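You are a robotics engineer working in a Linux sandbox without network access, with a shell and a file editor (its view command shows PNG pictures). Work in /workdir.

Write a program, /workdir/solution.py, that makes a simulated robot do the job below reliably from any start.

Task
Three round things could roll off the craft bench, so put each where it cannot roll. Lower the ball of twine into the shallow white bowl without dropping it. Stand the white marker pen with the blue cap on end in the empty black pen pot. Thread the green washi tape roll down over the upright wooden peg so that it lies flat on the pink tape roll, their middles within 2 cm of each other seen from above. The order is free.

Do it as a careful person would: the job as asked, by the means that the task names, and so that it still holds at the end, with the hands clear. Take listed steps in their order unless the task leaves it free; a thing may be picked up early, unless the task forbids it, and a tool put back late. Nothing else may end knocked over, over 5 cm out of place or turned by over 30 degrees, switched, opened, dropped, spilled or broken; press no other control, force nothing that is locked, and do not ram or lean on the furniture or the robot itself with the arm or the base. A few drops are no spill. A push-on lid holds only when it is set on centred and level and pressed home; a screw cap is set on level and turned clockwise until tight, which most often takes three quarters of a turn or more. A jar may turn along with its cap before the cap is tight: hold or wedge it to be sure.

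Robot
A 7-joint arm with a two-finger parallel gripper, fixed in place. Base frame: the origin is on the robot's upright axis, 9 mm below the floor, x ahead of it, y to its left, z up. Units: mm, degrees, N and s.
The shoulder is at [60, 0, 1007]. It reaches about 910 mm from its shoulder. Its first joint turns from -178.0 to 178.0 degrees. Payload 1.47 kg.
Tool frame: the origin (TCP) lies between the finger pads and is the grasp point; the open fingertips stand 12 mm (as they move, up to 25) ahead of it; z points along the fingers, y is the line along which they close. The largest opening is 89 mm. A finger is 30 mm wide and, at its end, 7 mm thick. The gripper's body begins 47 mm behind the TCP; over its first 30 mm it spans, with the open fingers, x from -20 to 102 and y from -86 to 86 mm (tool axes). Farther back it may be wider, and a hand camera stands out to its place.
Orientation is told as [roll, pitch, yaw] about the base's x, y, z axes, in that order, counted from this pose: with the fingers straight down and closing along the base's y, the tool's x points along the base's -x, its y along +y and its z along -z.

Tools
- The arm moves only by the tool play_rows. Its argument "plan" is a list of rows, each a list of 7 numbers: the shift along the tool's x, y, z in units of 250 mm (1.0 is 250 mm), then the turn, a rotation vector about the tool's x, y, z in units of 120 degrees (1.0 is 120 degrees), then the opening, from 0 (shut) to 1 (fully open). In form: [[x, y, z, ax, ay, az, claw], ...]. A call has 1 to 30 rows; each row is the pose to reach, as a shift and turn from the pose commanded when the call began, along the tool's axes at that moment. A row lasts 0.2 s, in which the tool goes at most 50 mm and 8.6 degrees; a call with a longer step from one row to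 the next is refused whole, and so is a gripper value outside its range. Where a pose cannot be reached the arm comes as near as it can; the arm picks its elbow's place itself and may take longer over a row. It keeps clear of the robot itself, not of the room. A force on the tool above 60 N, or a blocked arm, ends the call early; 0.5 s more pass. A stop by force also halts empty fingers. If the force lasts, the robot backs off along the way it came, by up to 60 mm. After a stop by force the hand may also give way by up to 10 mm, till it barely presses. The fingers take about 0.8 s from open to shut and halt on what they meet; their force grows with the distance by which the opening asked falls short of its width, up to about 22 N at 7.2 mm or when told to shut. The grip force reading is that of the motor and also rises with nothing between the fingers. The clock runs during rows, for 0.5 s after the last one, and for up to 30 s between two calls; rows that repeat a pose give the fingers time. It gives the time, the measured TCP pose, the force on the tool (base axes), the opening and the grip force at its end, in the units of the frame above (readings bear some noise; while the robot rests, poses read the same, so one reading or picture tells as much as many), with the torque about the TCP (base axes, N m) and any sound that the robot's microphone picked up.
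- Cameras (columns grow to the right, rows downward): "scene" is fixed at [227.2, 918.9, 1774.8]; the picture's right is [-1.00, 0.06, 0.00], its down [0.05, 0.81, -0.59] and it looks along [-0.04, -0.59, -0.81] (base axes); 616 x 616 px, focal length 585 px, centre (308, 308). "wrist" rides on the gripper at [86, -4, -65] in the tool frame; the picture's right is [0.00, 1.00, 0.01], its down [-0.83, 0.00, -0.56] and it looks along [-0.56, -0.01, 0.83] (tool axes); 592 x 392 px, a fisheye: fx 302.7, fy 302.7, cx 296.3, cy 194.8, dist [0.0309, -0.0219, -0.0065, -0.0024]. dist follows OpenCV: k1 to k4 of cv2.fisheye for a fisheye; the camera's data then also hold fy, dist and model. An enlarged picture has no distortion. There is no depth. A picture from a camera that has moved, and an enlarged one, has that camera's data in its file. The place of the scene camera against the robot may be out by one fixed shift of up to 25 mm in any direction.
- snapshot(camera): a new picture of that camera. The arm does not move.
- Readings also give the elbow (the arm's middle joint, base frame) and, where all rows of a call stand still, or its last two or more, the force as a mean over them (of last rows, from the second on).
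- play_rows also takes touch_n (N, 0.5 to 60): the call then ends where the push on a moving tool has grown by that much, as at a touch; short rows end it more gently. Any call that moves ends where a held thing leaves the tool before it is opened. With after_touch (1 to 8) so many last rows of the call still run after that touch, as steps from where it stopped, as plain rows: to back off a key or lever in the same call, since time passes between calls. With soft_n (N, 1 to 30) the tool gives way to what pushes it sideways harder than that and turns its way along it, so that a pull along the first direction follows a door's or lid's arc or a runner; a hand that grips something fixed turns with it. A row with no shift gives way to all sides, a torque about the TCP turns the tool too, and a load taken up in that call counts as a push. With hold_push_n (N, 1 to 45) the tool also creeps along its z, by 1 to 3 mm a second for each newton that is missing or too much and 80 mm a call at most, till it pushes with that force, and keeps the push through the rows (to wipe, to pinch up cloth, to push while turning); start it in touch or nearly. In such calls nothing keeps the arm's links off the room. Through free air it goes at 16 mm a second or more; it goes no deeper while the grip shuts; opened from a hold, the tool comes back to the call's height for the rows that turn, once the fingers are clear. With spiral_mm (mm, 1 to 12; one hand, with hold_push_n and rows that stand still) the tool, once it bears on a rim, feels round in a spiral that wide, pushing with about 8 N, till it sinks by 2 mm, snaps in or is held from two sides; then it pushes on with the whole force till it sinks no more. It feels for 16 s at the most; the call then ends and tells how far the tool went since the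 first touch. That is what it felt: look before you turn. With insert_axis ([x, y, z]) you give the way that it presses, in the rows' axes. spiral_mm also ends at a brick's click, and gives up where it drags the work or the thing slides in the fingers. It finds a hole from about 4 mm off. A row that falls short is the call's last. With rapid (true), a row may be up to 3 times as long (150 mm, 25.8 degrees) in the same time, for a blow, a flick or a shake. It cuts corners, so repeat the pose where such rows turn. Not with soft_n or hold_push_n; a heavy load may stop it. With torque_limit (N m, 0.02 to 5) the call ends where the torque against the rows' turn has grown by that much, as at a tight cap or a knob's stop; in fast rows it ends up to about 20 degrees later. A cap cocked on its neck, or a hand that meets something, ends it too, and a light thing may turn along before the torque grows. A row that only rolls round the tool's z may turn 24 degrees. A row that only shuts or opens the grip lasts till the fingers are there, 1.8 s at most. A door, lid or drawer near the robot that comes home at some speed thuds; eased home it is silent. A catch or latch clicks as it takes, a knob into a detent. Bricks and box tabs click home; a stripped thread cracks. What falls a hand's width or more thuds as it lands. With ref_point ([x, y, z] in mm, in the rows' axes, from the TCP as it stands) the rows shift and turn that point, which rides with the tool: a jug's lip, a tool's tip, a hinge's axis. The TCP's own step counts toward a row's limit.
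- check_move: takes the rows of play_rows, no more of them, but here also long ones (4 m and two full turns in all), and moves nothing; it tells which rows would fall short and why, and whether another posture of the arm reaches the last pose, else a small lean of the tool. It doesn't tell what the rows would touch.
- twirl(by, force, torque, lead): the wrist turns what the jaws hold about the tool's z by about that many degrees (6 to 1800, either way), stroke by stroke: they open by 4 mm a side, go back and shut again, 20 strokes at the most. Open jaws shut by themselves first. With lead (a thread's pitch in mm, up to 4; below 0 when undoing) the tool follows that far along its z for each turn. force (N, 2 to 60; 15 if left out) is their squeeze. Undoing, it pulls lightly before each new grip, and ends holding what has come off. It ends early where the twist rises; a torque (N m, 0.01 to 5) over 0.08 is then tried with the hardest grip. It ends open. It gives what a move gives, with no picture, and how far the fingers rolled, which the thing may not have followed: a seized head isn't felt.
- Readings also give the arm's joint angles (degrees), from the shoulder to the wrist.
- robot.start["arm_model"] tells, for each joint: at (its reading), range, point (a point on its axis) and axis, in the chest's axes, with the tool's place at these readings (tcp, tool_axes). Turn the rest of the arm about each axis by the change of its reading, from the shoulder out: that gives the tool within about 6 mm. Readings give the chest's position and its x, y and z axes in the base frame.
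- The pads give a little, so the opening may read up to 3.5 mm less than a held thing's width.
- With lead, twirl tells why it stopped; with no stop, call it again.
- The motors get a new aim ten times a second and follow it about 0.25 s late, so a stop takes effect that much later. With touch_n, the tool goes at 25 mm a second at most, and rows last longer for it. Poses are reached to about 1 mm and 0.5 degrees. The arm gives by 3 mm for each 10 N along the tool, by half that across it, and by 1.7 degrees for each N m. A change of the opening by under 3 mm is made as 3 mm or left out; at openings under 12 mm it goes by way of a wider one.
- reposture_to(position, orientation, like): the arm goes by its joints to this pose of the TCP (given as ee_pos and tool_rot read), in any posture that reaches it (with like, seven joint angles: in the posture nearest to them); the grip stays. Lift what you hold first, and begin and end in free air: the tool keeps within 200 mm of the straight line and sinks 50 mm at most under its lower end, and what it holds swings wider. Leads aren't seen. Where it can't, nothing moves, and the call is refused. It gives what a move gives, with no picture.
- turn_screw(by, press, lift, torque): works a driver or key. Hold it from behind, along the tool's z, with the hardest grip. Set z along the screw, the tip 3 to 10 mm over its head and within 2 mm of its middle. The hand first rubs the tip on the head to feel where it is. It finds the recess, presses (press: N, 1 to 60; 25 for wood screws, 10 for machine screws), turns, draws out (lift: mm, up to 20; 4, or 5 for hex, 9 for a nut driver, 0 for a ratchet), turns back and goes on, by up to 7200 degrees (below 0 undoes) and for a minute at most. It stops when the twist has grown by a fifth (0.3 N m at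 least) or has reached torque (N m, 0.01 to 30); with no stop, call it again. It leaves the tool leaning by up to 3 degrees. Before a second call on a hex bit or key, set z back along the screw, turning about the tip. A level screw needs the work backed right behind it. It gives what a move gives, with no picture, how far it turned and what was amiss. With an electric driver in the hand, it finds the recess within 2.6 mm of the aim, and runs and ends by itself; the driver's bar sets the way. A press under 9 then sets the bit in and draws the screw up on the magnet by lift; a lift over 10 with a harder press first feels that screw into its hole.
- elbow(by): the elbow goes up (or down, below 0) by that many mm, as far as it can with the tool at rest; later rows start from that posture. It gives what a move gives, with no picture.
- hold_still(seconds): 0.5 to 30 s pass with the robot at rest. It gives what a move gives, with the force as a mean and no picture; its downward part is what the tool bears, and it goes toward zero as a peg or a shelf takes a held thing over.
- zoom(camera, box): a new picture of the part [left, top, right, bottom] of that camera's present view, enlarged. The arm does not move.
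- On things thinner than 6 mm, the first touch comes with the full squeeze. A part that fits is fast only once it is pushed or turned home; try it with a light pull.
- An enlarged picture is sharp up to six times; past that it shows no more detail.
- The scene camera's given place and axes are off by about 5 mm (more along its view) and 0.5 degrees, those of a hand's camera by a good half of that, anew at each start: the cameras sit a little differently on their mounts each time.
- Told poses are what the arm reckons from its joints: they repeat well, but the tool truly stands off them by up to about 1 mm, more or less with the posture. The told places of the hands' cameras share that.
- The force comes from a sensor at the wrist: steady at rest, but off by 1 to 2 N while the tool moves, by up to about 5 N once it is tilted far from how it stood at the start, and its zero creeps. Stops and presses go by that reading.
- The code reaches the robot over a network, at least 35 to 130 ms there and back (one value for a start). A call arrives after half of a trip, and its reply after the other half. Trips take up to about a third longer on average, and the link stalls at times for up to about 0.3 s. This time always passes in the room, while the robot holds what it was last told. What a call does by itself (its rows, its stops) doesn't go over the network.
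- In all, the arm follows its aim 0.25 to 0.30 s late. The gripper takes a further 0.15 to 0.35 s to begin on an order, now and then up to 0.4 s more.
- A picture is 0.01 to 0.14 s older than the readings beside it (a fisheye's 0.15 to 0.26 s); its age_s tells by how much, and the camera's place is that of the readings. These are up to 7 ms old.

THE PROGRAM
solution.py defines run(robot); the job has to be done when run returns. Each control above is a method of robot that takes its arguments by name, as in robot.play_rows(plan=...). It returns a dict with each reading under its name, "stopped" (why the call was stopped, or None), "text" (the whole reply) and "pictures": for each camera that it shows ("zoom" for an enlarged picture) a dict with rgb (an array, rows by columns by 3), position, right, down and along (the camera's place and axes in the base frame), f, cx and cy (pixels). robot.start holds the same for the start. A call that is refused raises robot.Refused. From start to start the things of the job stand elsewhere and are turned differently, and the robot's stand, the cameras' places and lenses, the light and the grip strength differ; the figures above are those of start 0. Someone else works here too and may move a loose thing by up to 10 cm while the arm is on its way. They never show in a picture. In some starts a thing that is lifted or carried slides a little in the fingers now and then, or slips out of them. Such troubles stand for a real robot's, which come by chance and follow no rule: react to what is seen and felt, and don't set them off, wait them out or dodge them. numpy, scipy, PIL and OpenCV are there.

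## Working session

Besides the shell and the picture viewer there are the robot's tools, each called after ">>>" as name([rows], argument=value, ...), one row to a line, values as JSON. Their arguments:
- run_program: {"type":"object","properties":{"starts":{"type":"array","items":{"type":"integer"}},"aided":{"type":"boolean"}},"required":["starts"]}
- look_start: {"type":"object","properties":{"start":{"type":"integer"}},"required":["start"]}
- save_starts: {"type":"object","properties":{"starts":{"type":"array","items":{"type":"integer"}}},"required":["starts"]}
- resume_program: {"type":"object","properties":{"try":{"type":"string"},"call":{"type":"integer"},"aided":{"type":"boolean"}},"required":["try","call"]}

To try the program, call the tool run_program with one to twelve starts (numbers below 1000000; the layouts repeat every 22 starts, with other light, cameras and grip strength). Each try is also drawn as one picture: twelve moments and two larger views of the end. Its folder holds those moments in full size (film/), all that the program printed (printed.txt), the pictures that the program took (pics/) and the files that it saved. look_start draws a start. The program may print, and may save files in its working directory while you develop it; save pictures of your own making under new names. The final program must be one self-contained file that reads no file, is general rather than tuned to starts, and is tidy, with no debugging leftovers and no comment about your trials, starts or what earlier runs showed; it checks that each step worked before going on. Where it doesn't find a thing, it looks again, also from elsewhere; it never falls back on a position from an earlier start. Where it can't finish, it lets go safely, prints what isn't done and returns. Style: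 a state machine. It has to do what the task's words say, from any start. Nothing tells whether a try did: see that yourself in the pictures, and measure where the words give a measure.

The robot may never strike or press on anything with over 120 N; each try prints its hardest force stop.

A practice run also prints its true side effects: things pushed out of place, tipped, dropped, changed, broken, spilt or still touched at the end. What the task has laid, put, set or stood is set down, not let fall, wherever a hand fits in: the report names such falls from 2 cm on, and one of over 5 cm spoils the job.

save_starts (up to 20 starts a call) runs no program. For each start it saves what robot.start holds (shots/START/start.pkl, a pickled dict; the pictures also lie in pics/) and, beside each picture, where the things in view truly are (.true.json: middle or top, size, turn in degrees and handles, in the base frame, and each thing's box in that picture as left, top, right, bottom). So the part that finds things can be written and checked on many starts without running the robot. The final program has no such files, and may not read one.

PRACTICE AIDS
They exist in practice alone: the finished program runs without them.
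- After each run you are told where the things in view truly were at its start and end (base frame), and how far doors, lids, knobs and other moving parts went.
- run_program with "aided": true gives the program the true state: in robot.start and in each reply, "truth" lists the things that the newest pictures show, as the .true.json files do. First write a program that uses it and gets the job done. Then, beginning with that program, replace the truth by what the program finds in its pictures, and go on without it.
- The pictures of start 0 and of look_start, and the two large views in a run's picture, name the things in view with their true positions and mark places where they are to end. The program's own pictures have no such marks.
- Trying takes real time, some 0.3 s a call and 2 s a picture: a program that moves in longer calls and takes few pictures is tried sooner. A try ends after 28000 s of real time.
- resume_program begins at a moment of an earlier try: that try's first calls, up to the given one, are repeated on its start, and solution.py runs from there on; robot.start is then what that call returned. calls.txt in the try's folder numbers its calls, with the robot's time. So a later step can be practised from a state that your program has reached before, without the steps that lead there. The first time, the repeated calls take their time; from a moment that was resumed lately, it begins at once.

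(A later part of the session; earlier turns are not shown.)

```bash
cd /workdir && cat build.sh && cat parts/p1.py && cat dev/logger.py
```

```text
#!/bin/bash
# ./build.sh [dev]: joins parts/p*.py into solution.py; with dev, appends the logger
cd /workdir; cat parts/p?.py > solution.py; [ "$1" = dev ] && cat dev/logger.py >> solution.py; python3 -m py_compile solution.py && wc -l solution.py
"""Put the twine in the bowl, the marker in the pen pot and the green tape roll on the peg.

Things are found and measured by fitting their outlines in enlarged pictures of the hand camera.
A state machine then takes each thing, carries it, sets it down by touch and checks the result.
Lengths are in mm and angles in degrees.
"""
from copy import copy
from dataclasses import dataclass, replace
from enum import Enum, auto
from itertools import product

import cv2
import numpy as np
from scipy import ndimage
from scipy.optimize import least_squares
from scipy.spatial import ConvexHull, cKDTree
from scipy.spatial.transform import Rotation

# ---------------------------------------------------------------- geometry

UP = np.array([0.0, 0.0, 1.0])
TOOL_DOWN = np.diag([-1.0, 1.0, -1.0])
SHOULDER = np.array([60.0, 0.0, 0.0])
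REACH = (280.0, 950.0)
FULL_OPENING = 89.0
FINGER_HALF_WIDTH = 15.0


def sin(degrees):
    return np.sin(np.radians(degrees))


def cos(degrees):
    return np.cos(np.radians(degrees))


def wrap(degrees):
    return (degrees + 180.0) % 360.0 - 180.0


def unit(v):
    return v / np.maximum(np.linalg.norm(v, axis=-1, keepdims=True), 1e-9)


def heading(azimuth):
    return np.array([cos(azimuth), sin(azimuth), 0.0])


def azimuth_of(v):
    return float(np.degrees(np.arctan2(v[1], v[0])))


def bearing(point):
    """The direction in which a point lies from the shoulder."""
    return azimuth_of(point - SHOULDER)


def apart(a, b):
    """The distance between two points, seen from above."""
    return float(np.hypot(a[0] - b[0], a[1] - b[1]))


def at_height(point, z):
    return np.array([point[0], point[1], z], float)


def turn(vector):
    return Rotation.from_rotvec(vector, degrees=True).as_matrix()


def frame(azimuth, tilt):
    """Axes with a level y, whose z leans from straight down toward the azimuth by tilt."""
    z = heading(azimuth) * sin(tilt) - UP * cos(tilt)
    x = heading(azimuth) * cos(tilt) + UP * sin(tilt)
    return np.column_stack([x, np.cross(z, x), z])


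@dataclass(frozen=True, eq=False)
class Pose:
    """A place with three axes, which are the columns of `axes`."""
    point: np.ndarray
    axes: np.ndarray

    def place(self, points):
        return self.point + points @ self.axes.T

    def then(self, other):
        return Pose(self.place(other.point), self.axes @ other.axes)

    def inverse(self):
        return Pose(-self.point @ self.axes, self.axes.T)

    def shifted(self, by):
        return Pose(self.point + by, self.axes)


@dataclass(frozen=True, eq=False)
class Aim:
    """A tool pose whose fingers close level. The azimuth is that of the camera's side, unwrapped."""
    point: np.ndarray
    azimuth: float
    tilt: float

    @property
    def pose(self):
        return Pose(self.point, frame(self.azimuth, self.tilt))

    def shifted(self, by):
        return replace(self, point=self.point + by)

    def at_height(self, z):
        return replace(self, point=at_height(self.point, z))


def aim_with(tool_point, place, azimuth, tilt):
    """The aim that brings a point which rides with the tool to a place."""
    return Aim(place - frame(azimuth, tilt) @ tool_point, azimuth, tilt)


def steps_along(route, stride, swing):
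    """Aims at most a stride and a swing apart that lead round the shoulder through the route."""
    steps = []
    for ends in zip(route, route[1:]):
        a, b = (np.array([bearing(e.point), apart(e.point, SHOULDER), e.point[2], e.azimuth, e.tilt])
                for e in ends)
        way = np.linalg.norm((b - a)[:3] * [np.radians(max(a[1], b[1])), 1, 1])
        count = int(np.ceil(max(way / stride, np.hypot(*(b - a)[3:]) / swing)))
        steps += [Aim(SHOULDER + heading(v[0]) * v[1] + UP * v[2], v[3], v[4])
                  for v in np.linspace(a, b, count + 1)[1:]]
    return steps or [route[-1]]


def revolve(*profile, count=40):
    """Points on rings about z, one ring for each (radius, height)."""
    a = np.arange(count) * 360.0 / count
    return np.vstack([np.column_stack([r * cos(a), r * sin(a), np.full(count, float(h))])
                      for r, h in profile])


def corners(xs, ys, zs):
    return np.array(list(product(xs, ys, zs)), float)


def fingertip(opening):
    """How far the fingertips stand ahead of the TCP; they swing on parallel links."""
    return float(np.sqrt(54.7 ** 2 - (opening / 2 - 9.5) ** 2) - 30.0)


def jaw_parts(opening):
    """Convex pieces of the two fingers and their links, in tool axes."""
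    y, z = opening / 2, fingertip(opening)
    plate = corners((-16, 16), (y, y + 7), (z - 40, z))
    back = corners((-8, 8), (y + 5, y + 14), (z - 50, z - 8))
    outline = [(y + 2, z - 42), (y + 17, z - 42), (y + 42, z - 78), (y + 40, z - 86), (16, -52)]
    links = np.array([(x, a, b) for x in (-13, 13) for a, b in outline])
    return [part * [1, side, 1] for side in (-1, 1) for part in (plate, back, links)]


def wrist_parts(mount):
    """Convex pieces of the gripper's body, its camera and the wrist, in tool axes."""
    camera = mount.place(corners((-15, 15), (-15, 15), (-32, 0)))
    return [np.vstack([corners((-24, 24), (-52, 52), [-47]), corners((-38, 38), (-52, 52), [-160])]),
            corners((-57, -30), (-18, 18), (-126, -84)),
            np.vstack([camera, corners([30], (-6, 6), (-135, -118))]),
            revolve((45, -160), (55, -195), (115, -215), (122, -290), count=12)]


PALM = corners((-26, 26), (-52, 52), (-80, -47))




# ======== development only
import pickle as _pk, time as _tm
_LOG=open('log.txt','w'); _ST={}
np.set_printoptions(precision=1,suppress=True,linewidth=250)
def _log(*a): print(*a,file=_LOG,flush=True)
def _truth(r):
    out=''
    for n,t in zip(['ball','bowl','pen','pot','roll','pink'],r.get('truth') or []):
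        v=np.array([*t['centre'],t['tilt']])
        if n in _ST and np.abs(_ST[n]-v).max()>1.1:
            out+=' %s%s'%(n,v.astype(int))
            if 'ee_pos' in r and np.linalg.norm(v[:3]-r['ee_pos'])<90: out+='tool%s'%tool_pose(r).inverse().place(v[:3])
        if n not in _ST or np.abs(_ST[n]-v).max()>1.1: _ST[n]=v
    return out
class _Spy:
    def __init__(s,r): s.r=r; s.start=r.start; s.Refused=r.Refused; s.n=0; _truth(r.start)
    def __getattr__(s,k):
        def f(**a):
            s.n+=1; r=getattr(s.r,k)(**a)
            if k=='check_move':
                if 'short' in r['text']: _log(s.n,'  check',r['text'][:170])
            elif k=='zoom': _log(s.n,'  zoom',_truth(r))
            else: _log(s.n,' ',k[:4],len(a.get('plan',[])),'t%.0f'%r['time_s'],np.array(r['ee_pos']),'F',np.array(r['force']),'op',r['opening'],'q',np.array(r['joint angles']).astype(int),r['stopped'] or '',*[f'{x}={r[x]}' for x in r if 'sound' in x or 'heard' in x or 'short' in x],_truth(r))
            return r
        return f
def _desc(s): return 'None' if not s else '%s c%s ax%s r%.1f l%.1f s%.2f'%(s.kind.name,s.centre,np.round(s.axis*100).astype(int),s.radius,s.length,s.score)
def _wrap(name):
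    g=getattr(Job,name)
    def f(self,*a,**k):
        _log('==',name,self.task.kind.name if self.task else ''); return g(self,*a,**k)
    setattr(Job,name,f)
for _s in State:
    if hasattr(Job,_s.name.lower()) and _s is not State.DONE: _wrap(_s.name.lower())
_loc=Job.locate
def _locate(self,kind,*a,**k):
    r=_loc(self,kind,*a,**k); _log('    locate',kind.name,_desc(r)); return r
Job.locate=_locate
_fit=fit; _IM=[]
def fit(solid,views,*a,**k):
    import sys
    r=_fit(solid,views,*a,**k); who=sys._getframe(1).f_code.co_name
    if who=='settle' and sys._getframe(2).f_code.co_name=='result': who='result'
    if who not in('settle','<genexpr>','<listcomp>') and views:
        v=views[-1]; _log('    fit',who,_desc(r),'d',r.centre-solid.centre,'tool',v.tool.inverse().place(r.centre))
        im=np.ascontiguousarray(v.rgb[:,:,::-1]).copy(); im[v.layers['free']<.5,0]//=2
        for o in r.kind.outlines: cv2.polylines(im,[cv2.convexHull((v.project(r.place(o.shape))*16).astype(np.int32))],True,(0,0,255),1,cv2.LINE_AA,4)
        im=cv2.resize(im,(270,270),interpolation=cv2.INTER_AREA); cv2.putText(im,'%s %.2f'%(who,r.score),(3,14),0,.5,(255,0,255),1); _IM.append(im)
    return r
def run(robot):
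    t=_tm.time(); j=Job(_Spy(robot))
    try: j.run()
    finally:
        _log('level',j.level,'bearings',np.array(j.bench_bearings),'real',_tm.time()-t)
        ims=_IM+[_IM[0]*0]*(-len(_IM)%7)
        cv2.imwrite('fits.png',np.vstack([np.hstack(ims[i:i+7]) for i in range(0,len(ims),7)]))
```

```bash
cd /workdir && cat parts/p2.py
```

```text
# ---------------------------------------------------------------- pictures

def ramp(values, low, high):
    return np.clip((values - low) / (high - low), 0, 1).astype(np.float32)


def colour_layers(rgb):
    """How strongly each pixel shows each colour, with the bench top taken as white."""
    log = np.log(cv2.GaussianBlur(rgb.astype(np.float32), (0, 0), 0.9) + 8)
    light, red, yellow = log.mean(2), log[..., 0] - log[..., 1], log[..., 1] - log[..., 2]
    r, y, l = (cv2.blur(a, (5, 5))[::3, ::3].ravel() for a in (red, yellow, light))
    bins = np.linspace(-0.25, 0.25, 51)
    counts = np.histogram2d(r, y, (bins, bins), weights=np.exp(4 * (l - l.max())))[0]
    i, j = np.unravel_index(ndimage.gaussian_filter(counts, 1.2).argmax(), counts.shape)
    white = np.argsort(np.hypot(r - bins[i] - 0.005, y - bins[j] - 0.005))[:len(r) // 8]
    red, yellow = red - np.median(r[white]), yellow - np.median(y[white])
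    light = light - np.median(l[white])
    vivid = np.hypot(red, yellow)
    layers = {
        "free": np.ones_like(light),
        "light": light,
        "white": ramp(light, -0.5, -0.3) * ramp(-vivid, -0.08, -0.04),
        "black": ramp(-light, 0.35, 1.05) * ramp(-vivid, -0.35, -0.18),
        "green": ramp(np.minimum(-red, yellow), 0.04, 0.2),
        "blue": ramp(np.minimum(-yellow, 0.25 - 2 * red), 0.08, 0.32),
        "pink": ramp(np.minimum(red - yellow, 1.5 * red), 0.08, 0.3) * ramp(-red, -0.8, -0.6),
        "tan": ramp(np.minimum(yellow, 2.5 * red + 0.03), 0.05, 0.19),
        "china": np.clip(6 * (red + yellow), -0.8, 0.8) * ramp(-vivid, -0.2, -0.1) + 2 * light,
    }
    layers["painted"] = np.max([layers["green"], layers["blue"], ramp(red - yellow, 0.2, 0.4)], 0)
    return layers


def camera_pose(picture):
    return Pose(np.array(picture["position"], float),
                np.column_stack([picture["right"], picture["down"], picture["along"]]))


class View:
    """An undistorted picture with its camera's place; `free` marks what the hand doesn't cover."""

    def __init__(self, picture, tool=None):
        self.rgb = np.asarray(picture["rgb"])
        self.camera = camera_pose(picture)
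        self.tool = tool
        self.f = float(picture["f"])
        self.middle = np.array([picture["cx"], picture["cy"]], float) - 0.5
        self.layers = colour_layers(self.rgb)

    def depth(self, points):
        return np.maximum((points - self.camera.point) @ self.camera.axes[:, 2], 5.0)

    def project(self, points):
        across = (points - self.camera.point) @ self.camera.axes[:, :2]
        return self.middle + self.f * across / self.depth(points)[..., None]

    def rays(self, pixels):
        across = (pixels - self.middle) / self.f
        return unit(across @ self.camera.axes[:, :2].T + self.camera.axes[:, 2])

    def on_level(self, pixels, level):
        rays = self.rays(pixels)
        return self.camera.point + rays * (level - self.camera.point[2]) / rays[:, 2:]

    def sample(self, layer, pixels):
        count = pixels.size // 2
        grid = np.resize(pixels.astype(np.float32), (count // 512 + 1, 512, 2))
        border = cv2.BORDER_CONSTANT if layer == "free" else cv2.BORDER_REPLICATE
        values = cv2.remap(self.layers[layer], grid, None, cv2.INTER_LINEAR, borderMode=border)
        return values.ravel()[:count].reshape(pixels.shape[:-1])

    def cover(self, points):
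        """Mark the outline of a convex body as hidden."""
        hull = cv2.convexHull(np.round(self.project(points)).astype(np.int32))
        cv2.fillConvexPoly(self.layers["free"], hull, 0.0)


def shared_details(first, second):
    """The pixels at which two views show the same details."""
    sift = cv2.SIFT_create(contrastThreshold=0.02)
    (keys_a, codes_a), (keys_b, codes_b) = (
        sift.detectAndCompute(cv2.cvtColor(v.rgb, cv2.COLOR_RGB2GRAY), v.layers["free"].astype(np.uint8))
        for v in (first, second))
    matches = cv2.BFMatcher(crossCheck=True).match(codes_a, codes_b) if keys_a and keys_b else []
    return (np.reshape([keys_a[m.queryIdx].pt for m in matches], (-1, 2)) - 0.25,
            np.reshape([keys_b[m.trainIdx].pt for m in matches], (-1, 2)) - 0.25)


def detail_heights(first, second, pixels_a, pixels_b):
    """The height at which each pair of rays meets, or nan where the two pass each other by."""
    a, b = first.rays(pixels_a), second.rays(pixels_b)
    base, normal = second.camera.point - first.camera.point, np.cross(a, b)
    drop = -a[:, 2] * np.sum(np.cross(base, b) * normal, 1) / np.maximum(np.sum(normal ** 2, 1), 1e-9)
    meet = (np.abs(unit(normal) @ base) < 7) & (drop > 250) & (drop < 750)
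    return np.where(meet, first.camera.point[2] - drop, np.nan)


# ---------------------------------------------------------------- things

@dataclass(frozen=True, eq=False)
class Outline:
    """A convex piece whose border shows as an edge in one colour layer."""
    shape: np.ndarray
    layer: str
    sign: int = 1               # -1 where the colour lies outside the border
    cut_at: float = np.inf      # the height at which the piece runs on with no edge


@dataclass(frozen=True, eq=False)
class Kind:
    """A round thing's look. Its shapes are in units of its radius and its length."""
    name: str
    radius: float               # a usual size, from which the search spreads
    length: float
    outlines: tuple
    rings: tuple = ()           # circles by which it is spotted: (radius, height, colour layer)
    stretch: float = 0.01       # how freely the length varies against the radius


TWINE = Kind("ball of twine", 36.5, 70.0,
             (Outline(revolve((0.62, 0), (0.82, 0.07), (0.94, 0.22), (1, 0.5), (0.94, 0.78),
                              (0.82, 0.93), (0.62, 1)), "tan"),),
             ((1, 0.5, "tan"),))
BOWL = Kind("white bowl", 49.5, 35.0, (Outline(revolve((1, 0.95)), "china"),), ((1, 0.95, "china"),))
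PEN = Kind("marker pen", 9.0, 135.0,
           (Outline(revolve((1, 0.66), (0.95, 0.975), (0.65, 1)), "blue", cut_at=0.66),
            Outline(revolve((0.76, 0), (0.82, 0.05)), "blue", cut_at=0.05)))
POT = Kind("pen pot", 40.0, 98.0,
           (Outline(revolve((0.97, 0), (1, 0.95), (1, 0.99)), "black"),),
           ((1, 1, "black"), (0.97, 0.03, "black")), 0.02)
ROLL = Kind("green tape roll", 22.0, 15.0,
            (Outline(revolve((1, 0), (1, 1)), "green"), Outline(revolve((0.72, 1)), "green", -1)),
            ((1, 0.7, "green"),))
PINK = Kind("pink tape roll", 22.0, 15.0, (Outline(revolve((1, 0), (1, 1)), "pink"),), ((1, 0.7, "pink"),))
PEG = Kind("wooden peg", 9.0, 120.0,
           (Outline(revolve((1, 0.45), (1, 0.93), (0.5, 1)), "tan", cut_at=0.45),), stretch=0.15)
PAD = np.array([(side * (11.7 + (4 - inset) * cos(a)), y, z)
                for y, inset in ((44.5, 0.4), (46.5, 0), (50.7, 0)) for side in (-1, 1)
                for a in (0, 30, 60, 90) for z in (8 + (4 - inset) * sin(a), -13)])
OPEN_FINGERS = Kind("fingers", 1.0, 1.0,
                    tuple(Outline(PAD * [1, side, 1], "light", -1, -13) for side in (-1, 1)))


@dataclass(frozen=True, eq=False)
class Solid:
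    """A thing in space: its own z runs from its foot along its length."""
    kind: Kind
    foot: np.ndarray
    axes: np.ndarray
    radius: float
    length: float
    score: float = 0.0

    @property
    def axis(self):
        return self.axes[:, 2]

    @property
    def centre(self):
        return self.foot + self.axis * self.length / 2

    @property
    def top(self):
        return self.foot + self.axis * self.length

    def place(self, shape):
        return self.foot + (shape * [self.radius, self.radius, self.length]) @ self.axes.T

    def moved(self, pose):
        return replace(self, foot=pose.place(self.foot), axes=pose.axes @ self.axes)

    def surface(self):
        rings = [(1, h) for h in np.linspace(0, 1, 2 + int(self.length / 10))]
        return self.place(revolve(*rings, (0.5, 0), (0.5, 1), count=8 + int(self.radius / 2)))

    def changed(self, by):
        """Shifted (3), turned about its centre (2), scaled (1) and stretched (1), in its own axes."""
        axes = self.axes @ turn([by[3], by[4], 0])
        foot = self.centre + self.axes @ by[:3] - axes[:, 2] * self.length / 2
        return replace(self, foot=foot, axes=axes, radius=self.radius * np.exp(by[5]),
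                       length=self.length * np.exp(by[5] + by[6]))


def outline_edges(view, solid, outline, reach):
    """Points along one outline, their normals, the way to the nearest edge and its strength."""
    shape, layer, sign = outline.shape, outline.layer, outline.sign
    pixels = view.project(solid.place(shape))
    hull = cv2.convexHull(pixels.astype(np.float32), returnPoints=False).ravel()
    hull = np.append(hull, hull[0])
    run = np.append(0, np.cumsum(np.linalg.norm(np.diff(pixels[hull], axis=0), axis=1)))
    count = int(np.clip(run[-1] / 3, 12, 160))
    stops = (np.arange(count) + 0.5) * run[-1] / count
    points = np.column_stack([np.interp(stops, run, shape[hull, k]) for k in range(3)])
    side = np.clip(np.searchsorted(run, stops), 1, len(hull) - 1)
    normals = unit(pixels[hull[side]] - pixels[hull[side - 1]])[:, ::-1] * [1, -1]
    spots = view.project(solid.place(points))
    normals *= np.sign(np.sum(normals * (spots - spots.mean(0))))
    size = float(np.median(view.depth(solid.place(points)))) / view.f
    step = max(0.5, 0.15 / size, reach / size / 24)
    span = max(reach / size, 2.5)
    offsets = np.arange(-np.ceil(span / step) - 4, np.ceil(span / step) + 5) * step
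    lines = spots[:, None] + normals[:, None] * offsets[:, None]
    slope = -sign * 5 * ndimage.gaussian_filter1d(view.sample(layer, lines), 2, axis=1, order=1)
    free = ndimage.minimum_filter1d(view.sample("free", lines), 9, axis=1) > 0.9
    slope *= free
    best = np.argmax(slope[:, 1:-1] * np.exp(-(offsets[1:-1] / span) ** 2), 1) + 1
    before, peak, after = (slope[np.arange(count), best + k] for k in (-1, 0, 1))
    refine = np.clip((after - before) / np.maximum(2 * (2 * peak - before - after), 1e-6), -1, 1)
    edged = np.abs(points[:, 2] - outline.cut_at) > 1e-6
    seen = edged & free[:, len(offsets) // 2]
    way = (offsets[best] + refine * step) * size
    return points[seen], normals[seen] * size, way[seen], ramp(peak, 0.08, 0.25)[seen], size, edged.sum()


def fit(solid, views, slack, reaches=(10, 6, 4, 2.5, 1.5, 1.5)):
    """Move a solid onto its edges in the views. `slack` tells how far each of its values may go.

    The score of the result is the share of its outline that lies on edges."""
    slack = np.asarray(slack, float)
    state, score = np.zeros(7), 0.0
    for reach in reaches:
        now = solid.changed(state * slack)
        nudged = [solid.changed((state + 0.01 * e) * slack) for e in np.eye(7)]
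        normal, pull, hits, total = np.eye(7), -state, 0.0, 0.0
        for view, outline in product(views, solid.kind.outlines):
            points, normals, way, strength, size, count = outline_edges(view, now, outline, reach)
            total += max(len(points), 0.4 * count)
            if len(points) == 0:
                continue
            spots = view.project(now.place(points))
            slopes = np.column_stack([np.sum((view.project(n.place(points)) - spots) * normals, 1) / 0.01
                                      for n in nudged])
            weights = strength / (1 + (way / max(0.5 * reach, size)) ** 2) ** 2 / (1 + size) ** 2
            normal += slopes.T @ (slopes * weights[:, None])
            pull = pull + slopes.T @ (way * weights)
            hits += np.sum(strength * (np.abs(way) < 0.5 + size + 0.02 * solid.radius))
        state = np.clip(state + np.linalg.solve(normal, pull), -4, 4)
        score = hits / max(total, 1)
    return replace(solid.changed(state * slack), score=float(score))


GRID = 2.0
GOOD_FIT = 0.55


def grid_points(middle, half, z):
    """A level grid of points around a place."""
    steps = np.arange(-half, half + 1, GRID)
    x, y = np.meshgrid(middle[0] + steps, middle[1] + steps)
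    return np.dstack([x, y, np.full_like(x, z)])


def in_reach(points):
    out = np.linalg.norm((points - SHOULDER)[..., :2], axis=-1)
    return (out > REACH[0]) & (out < REACH[1])


def ring_response(view, layer, grid, radius):
    """For each point of the grid, how well the colour ends on a circle around it."""
    pixels = view.project(grid)
    top = cv2.GaussianBlur(view.sample(layer, pixels), (0, 0), 1.0)
    free = cv2.erode(view.sample("free", pixels), np.ones((3, 3)))
    down, right = np.gradient(top)
    scale = free / (np.hypot(down, right) + 0.03)
    steps = np.arange(-int(radius / GRID) - 2, int(radius / GRID) + 3) * GRID
    x, y = np.meshgrid(steps, steps)
    ring = np.exp(-((np.hypot(x, y) - radius) / GRID) ** 2)
    ring /= -ring.sum() * radius
    return cv2.filter2D(right * scale, -1, ring * x) + cv2.filter2D(down * scale, -1, ring * y)


def ring_guesses(kind, view, level, middle, half):
    """Likely places of a thing that stands on the level."""
    scales = np.linspace(0.84, 1.16, 2 + int(kind.radius / 8))
    grid = grid_points(middle, half, level)
    maps = np.array([np.mean([ring_response(view, layer, grid + UP * h * kind.length * s, r * kind.radius * s)
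                              for r, h, layer in kind.rings], 0) for s in scales])
    best = maps.max(0) * in_reach(grid)
    peaks = np.argwhere((best == ndimage.maximum_filter(best, 21)) & (best > 0.22))
    for i, j in sorted(peaks, key=lambda p: -best[tuple(p)])[:3]:
        s = scales[maps[:, i, j].argmax()]
        yield Solid(kind, grid[i, j], np.eye(3), kind.radius * s, kind.length * s, float(best[i, j]))


def pen_guesses(view, level, middle, half):
    """Likely places of the lying marker: a blue cap with a small blue end in line with it."""
    grid = grid_points(middle, half, level + PEN.radius)
    pixels = view.project(grid)
    labels, count = ndimage.label(view.sample("blue", pixels) * view.sample("free", pixels) * in_reach(grid) > 0.4)
    blobs = [grid[labels == k] for k in range(1, count + 1)]
    for cap, end in product(blobs, blobs):
        if 400 < len(cap) * GRID ** 2 < 1800 and 25 < len(end) * GRID ** 2 < 450:
            line = cap.mean(0) - end.mean(0)
            length = np.linalg.norm(line) / 0.8
            long_way = np.linalg.eigh(np.cov(cap.T))[1][:, 2]
            if 100 < length < 170 and abs(long_way @ unit(line)) > cos(20):
                yield Solid(PEN, end.mean(0) - 0.03 * line, frame(azimuth_of(line), 90),
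                            length * PEN.radius / PEN.length, length, 1.0)


def showing(views, solid):
    """The views that show most of the solid."""
    points = np.vstack([solid.place(outline.shape) for outline in solid.kind.outlines])
    return [v for v in views if v.sample("free", v.project(points)).mean() > 0.7]


def settle(solid, views, rise=1.0):
    """Fit a thing that rests on a level, on its end or on its side."""
    if abs(solid.axis[2]) > 0.7:
        return fit(solid, showing(views, solid), (8, 8, rise, 0, 0, 0.06, solid.kind.stretch))
    return fit(solid, showing(views, solid), (rise, 8, 8, 10, 0, 0.06, solid.kind.stretch))


def best_of(solids):
    """The best fitting solid of a likely size, or None if none fits."""
    good = [s for s in solids if s.score > GOOD_FIT and 0.76 < s.radius / s.kind.radius < 1.3]
    return max(good, key=lambda s: s.score, default=None)


def candidates(kind, views, level, middle=None, half=420):
    """Fits at all places that look like the thing, around `middle` or under each camera."""
    guesses = []
    for view in views:
        area = (view.camera.point if middle is None else middle, half)
        guesses += pen_guesses(view, level, *area) if kind is PEN else ring_guesses(kind, view, level, *area)
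    distinct = []
    for guess in sorted(guesses, key=lambda g: -g.score):
        if all(apart(guess.centre, other.centre) > 6 for other in distinct):
            distinct.append(guess)
    fits = [(settle(guess, views), guess.score) for guess in distinct[:10]]
    return [replace(found, score=min(found.score, 2 * likeness)) for found, likeness in fits]


def peg_through(pink, views, level):
    """The peg that stands in the pink roll's hole."""
    foot = at_height(pink.centre, level)
    return best_of(settle(Solid(PEG, foot, np.eye(3), PEG.radius, length), views)
                   for length in np.linspace(0.8, 1.2, 5) * PEG.length)


def clutter_points(views, level, known):
    """Points that fill the other coloured things on the bench, carved out of the views."""
    floor = grid_points(SHOULDER, REACH[1], level)[::3, ::3]
    floor = floor[in_reach(floor)]
    heights, tops = np.arange(10, 130, 10), np.zeros(len(floor))
    for height in heights:
        seen, painted = np.zeros((2, len(floor)))
        for view in views:
            pixels = view.project(floor + UP * height)
            free = view.sample("free", pixels) > 0.5
            seen += free
            painted += free & (view.sample("painted", pixels) > 0.3)
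        tops[(seen >= 2) & (painted == seen)] = height
    points = np.vstack([floor[tops >= height] + UP * height for height in heights])
    own = cKDTree(np.vstack([solid.surface()[:, :2] for solid in known] + [SHOULDER[:2]]))
    return points[own.query(points[:, :2])[0] > 14]


# ---------------------------------------------------------------- calibration

def remount(views, mount):
    for view in views:
        view.camera = view.tool.then(mount)


def mount_by_fingers(views, mount):
    """Shift the camera's mount so that the open fingers show where they are known to be."""
    view = copy(views[0])
    view.layers = colour_layers(np.max([v.rgb for v in views], 0))
    view.camera = mount
    fingers = fit(Solid(OPEN_FINGERS, np.zeros(3), np.eye(3), 1, 1), [view], (5, 5, 5, 0, 0, 0, 0),
                  (12, 8, 6, 4, 3, 2, 1.5, 1, 1))
    return mount.shifted(-fingers.foot) if fingers.score > GOOD_FIT else mount


def calibrate(views, mount):
    """The hand camera's true mount and the bench's height, from a row of overlapping views."""
    mount = mount_by_fingers(views, mount)
    remount(views, mount)
    pairs = [(a, b, *shared_details(a, b)) for a, b in zip(views, views[1:])]
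    heights = [detail_heights(*pair) for pair in pairs]
    every = np.concatenate(heights)
    support = (np.abs(every[:, None] - every) < 4).sum(1)
    if support.max(initial=0) < 25:
        return mount, None
    level = every[support.argmax()]
    flat = [(a, b, p[np.abs(h - level) < 8], q[np.abs(h - level) < 8])
            for (a, b, p, q), h in zip(pairs, heights)]

    def turned(values):
        return Pose(np.zeros(3), turn(values[:3])).then(mount)

    def gaps(values):
        remount(views, turned(values))
        return np.concatenate([3 * values[:3]] + [(a.on_level(p, values[3]) - b.on_level(q, values[3])).ravel()
                                                  for a, b, p, q in flat])

    values = least_squares(gaps, [0, 0, 0, level], loss="cauchy", f_scale=0.7).x
    mount = mount_by_fingers(views, turned(values))
    remount(views, mount)
    return mount, float(values[3])
```

```bash
cd /workdir && cat parts/p3.py
```

```text
# ---------------------------------------------------------------- arm, camera and surroundings

class Hitch(Exception):
    """A step didn't go as planned."""


def tool_pose(reading):
    turned = Rotation.from_euler("xyz", reading["tool_rot"], degrees=True).as_matrix()
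    return Pose(np.array(reading["ee_pos"], float), turned @ TOOL_DOWN)


def joints_for(model, goal, angles):
    """Joint angles near the given ones that bring the tool to a pose in the chest's axes."""
    angles = np.array(angles, float)
    for _ in range(60):
        link, axes, points = Pose(np.zeros(3), np.eye(3)), [], []
        for axis, point, change in zip(np.array(model["axis"]), np.array(model["point"]),
                                       angles - model["at"]):
            axes.append(link.axes @ axis)
            points.append(link.place(point))
            link = link.then(Pose(point - turn(axis * change) @ point, turn(axis * change)))
        tool = link.then(Pose(np.array(model["tcp"]), np.array(model["tool_axes"]).T))
        miss = np.append((goal.point - tool.point) / 300,
                         Rotation.from_matrix(goal.axes @ tool.axes.T).as_rotvec())
        slopes = np.vstack([np.cross(axes, tool.point - np.array(points)).T / 300, np.array(axes).T])
        step = slopes.T @ np.linalg.solve(slopes @ slopes.T + 1e-3 * np.eye(6), miss)
        angles += np.degrees(step) / max(1.0, np.abs(step).max() / 0.3)
    return angles


class Arm:
    """Moves the tool through aims and keeps the newest reading."""

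    def __init__(self, robot):
        self.robot = robot
        self.reading = robot.start
        self.asked_opening = FULL_OPENING
        self.azimuth = bearing(self.pose.point)

    @property
    def pose(self):
        return tool_pose(self.reading)

    @property
    def opening(self):
        return float(np.clip(self.reading["opening"], 0, FULL_OPENING))

    @property
    def aim(self):
        axes = self.pose.axes
        azimuth = self.azimuth + wrap(azimuth_of(axes[:, 1]) + 90 - self.azimuth)
        return Aim(self.pose.point, azimuth, azimuth_of((-axes[2, 2], axes[2, 0])))

    def call(self, control, **arguments):
        try:
            return getattr(self.robot, control)(**arguments)
        except self.robot.Refused as refusal:
            raise Hitch(f"{control} was refused: {refusal}") from refusal

    def rows(self, aims):
        back = self.pose.inverse()
        moves = [back.then(aim.pose) for aim in aims]
        return [[*(m.point / 250).tolist(), *(Rotation.from_matrix(m.axes).as_rotvec(degrees=True) / 120).tolist(),
                 self.asked_opening / FULL_OPENING] for m in moves]

    def follow(self, aims, **options):
        """Play the aims; tell why the arm stopped on the way, if it did."""
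        for first in range(0, len(aims), 24):
            self.reading = self.call("play_rows", plan=self.rows(aims[first:first + 24]), **options)
            self.azimuth = self.aim.azimuth
            if self.reading["stopped"]:
                return self.reading["stopped"]
        return None

    def move(self, *route, stride=35.0, swing=7.0):
        """Go through the route in free air."""
        stopped = self.follow(steps_along([self.aim, *route], stride, swing) + [route[-1]])
        miss = route[-1].pose.inverse().then(self.pose)
        if stopped or np.linalg.norm(miss.point) > 6 or np.trace(miss.axes) < 1 + 2 * cos(4):
            raise Hitch(f"the arm didn't get there ({stopped or 'it fell short'})")

    def lower(self, z, stride, force):
        """Go straight down to a height; tell whether a touch ended the way."""
        aim = self.aim
        return bool(self.follow(steps_along([aim, aim.at_height(z)], stride, 5), touch_n=force))

    def grip(self, opening):
        self.asked_opening = float(np.clip(opening, 0, FULL_OPENING))
        row = [0.0] * 6 + [self.asked_opening / FULL_OPENING]
        self.reading = self.call("play_rows", plan=[row] * 4)

    def can_follow(self, route):
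        for coarse in (1, 1.5, 2, 3):
            aims = steps_along([self.aim, *route], 150 * coarse, 35 * coarse)
            if len(aims) <= 30:
                break
        try:
            return "fall short" not in self.call("check_move", plan=self.rows(aims))["text"]
        except Hitch:
            return False

    def straighten(self, aim):
        """Go to an aim in free air, with the elbow up and the wrist unwound."""
        start, pose = self.robot.start, aim.pose
        like = joints_for(start["arm_model"], pose.shifted(-np.array(start["chest position"])),
                          [bearing(aim.point), -10, 0, 100, 0, 70, 0])
        angles = Rotation.from_matrix(pose.axes @ TOOL_DOWN).as_euler("xyz", degrees=True)
        self.reading = self.call("reposture_to", position=pose.point.tolist(), orientation=angles.tolist(),
                                 like=like.tolist())
        self.azimuth = aim.azimuth


class Eye:
    """The hand camera."""

    def __init__(self, arm):
        self.arm = arm
        self.lens = arm.robot.start["pictures"]["wrist"]
        self.told_mount = arm.pose.inverse().then(camera_pose(self.lens))
        self.mount = self.told_mount
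        self.size = np.array(np.shape(self.lens["rgb"])[1::-1])

    def aim_from(self, place, lean=0.0):
        """The aim that has the camera at a place, with free sight down and outward by `lean`."""
        along = self.mount.axes[:, 2]
        return aim_with(self.mount.point, place, bearing(place), azimuth_of((along[2], -along[0])) - 10 + lean)

    def enlarge(self, box):
        picture = self.arm.call("zoom", camera="wrist", box=[int(v) for v in box])["pictures"]["zoom"]
        view = View(picture, camera_pose(picture).then(self.told_mount.inverse()))
        remount([view], self.mount)
        for part in jaw_parts(self.arm.opening) + [PALM]:
            view.cover(view.tool.place(part))
        return view

    def wide(self):
        return self.enlarge(np.tile(self.size, 2) * [0.16, 0, 0.84, 0.84])

    def close(self, point, radius):
        """A view of the ball of space about a point."""
        ball = point + radius * revolve(*[(cos(a), sin(a)) for a in range(-75, 76, 25)], count=16)
        rays = unit(self.arm.pose.then(self.mount).inverse().place(ball))
        angle = np.minimum(np.arccos(rays[:, 2]), 1.2)
        bent = angle * np.polyval([*self.lens["dist"][::-1], 1], angle ** 2)
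        pixels = unit(rays[:, :2]) * bent[:, None] * self.lens["f"] + [self.lens["cx"], self.lens["cy"]]
        low = np.clip(pixels.min(0), self.size * [0.1, 0], self.size * [0.7, 0.8])
        return self.enlarge([*low, *np.clip(pixels.max(0), low + 60, self.size * [0.9, 1])])


class Surroundings:
    """What the hand has to keep clear of."""

    def __init__(self, level, mount, points):
        self.level, self.mount, self.points = level, mount, points

    def clearance(self, aims, opening, held=None):
        """The least gap at these aims between the hand, with its load, and the things about."""
        parts = jaw_parts(opening) + wrist_parts(self.mount) + ([held.surface()] if held else [])
        hulls = [np.unique(ConvexHull(part).equations.round(4), axis=0) for part in parts]
        planes, firsts = np.vstack(hulls), np.cumsum([0] + [len(h) for h in hulls[:-1]])
        gap = 100.0
        for aim in aims:
            local = aim.pose.inverse().place(self.points)
            local = local[(np.abs(local[:, :2]).max(1) < 180) & (local[:, 2] < 180)]
            if len(local):
                gap = min(gap, np.maximum.reduceat(planes[:, :3] @ local.T + planes[:, 3:], firsts).min())
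        return gap

    def headroom(self, aims, opening, held=None):
        """The least gap at these aims between the hand, with its load, and the bench."""
        body = np.vstack(jaw_parts(opening) + wrist_parts(self.mount) + ([held.surface()] if held else []))
        return min(aim.pose.place(body)[:, 2].min() for aim in aims) - self.level

    def route(self, start, goal, opening, held=None):
        """A way up, across and down that is no higher than it has to be."""
        for extra in range(0, 241, 20):
            z = max(start.point[2], goal.point[2]) + extra
            across = [start.at_height(z), goal.at_height(z)]
            aims = steps_along(across, 25, 8)
            if self.headroom(aims, opening, held) > 30 and self.clearance(aims, opening, held) > 22:
                break
        return [*across, goal]
```

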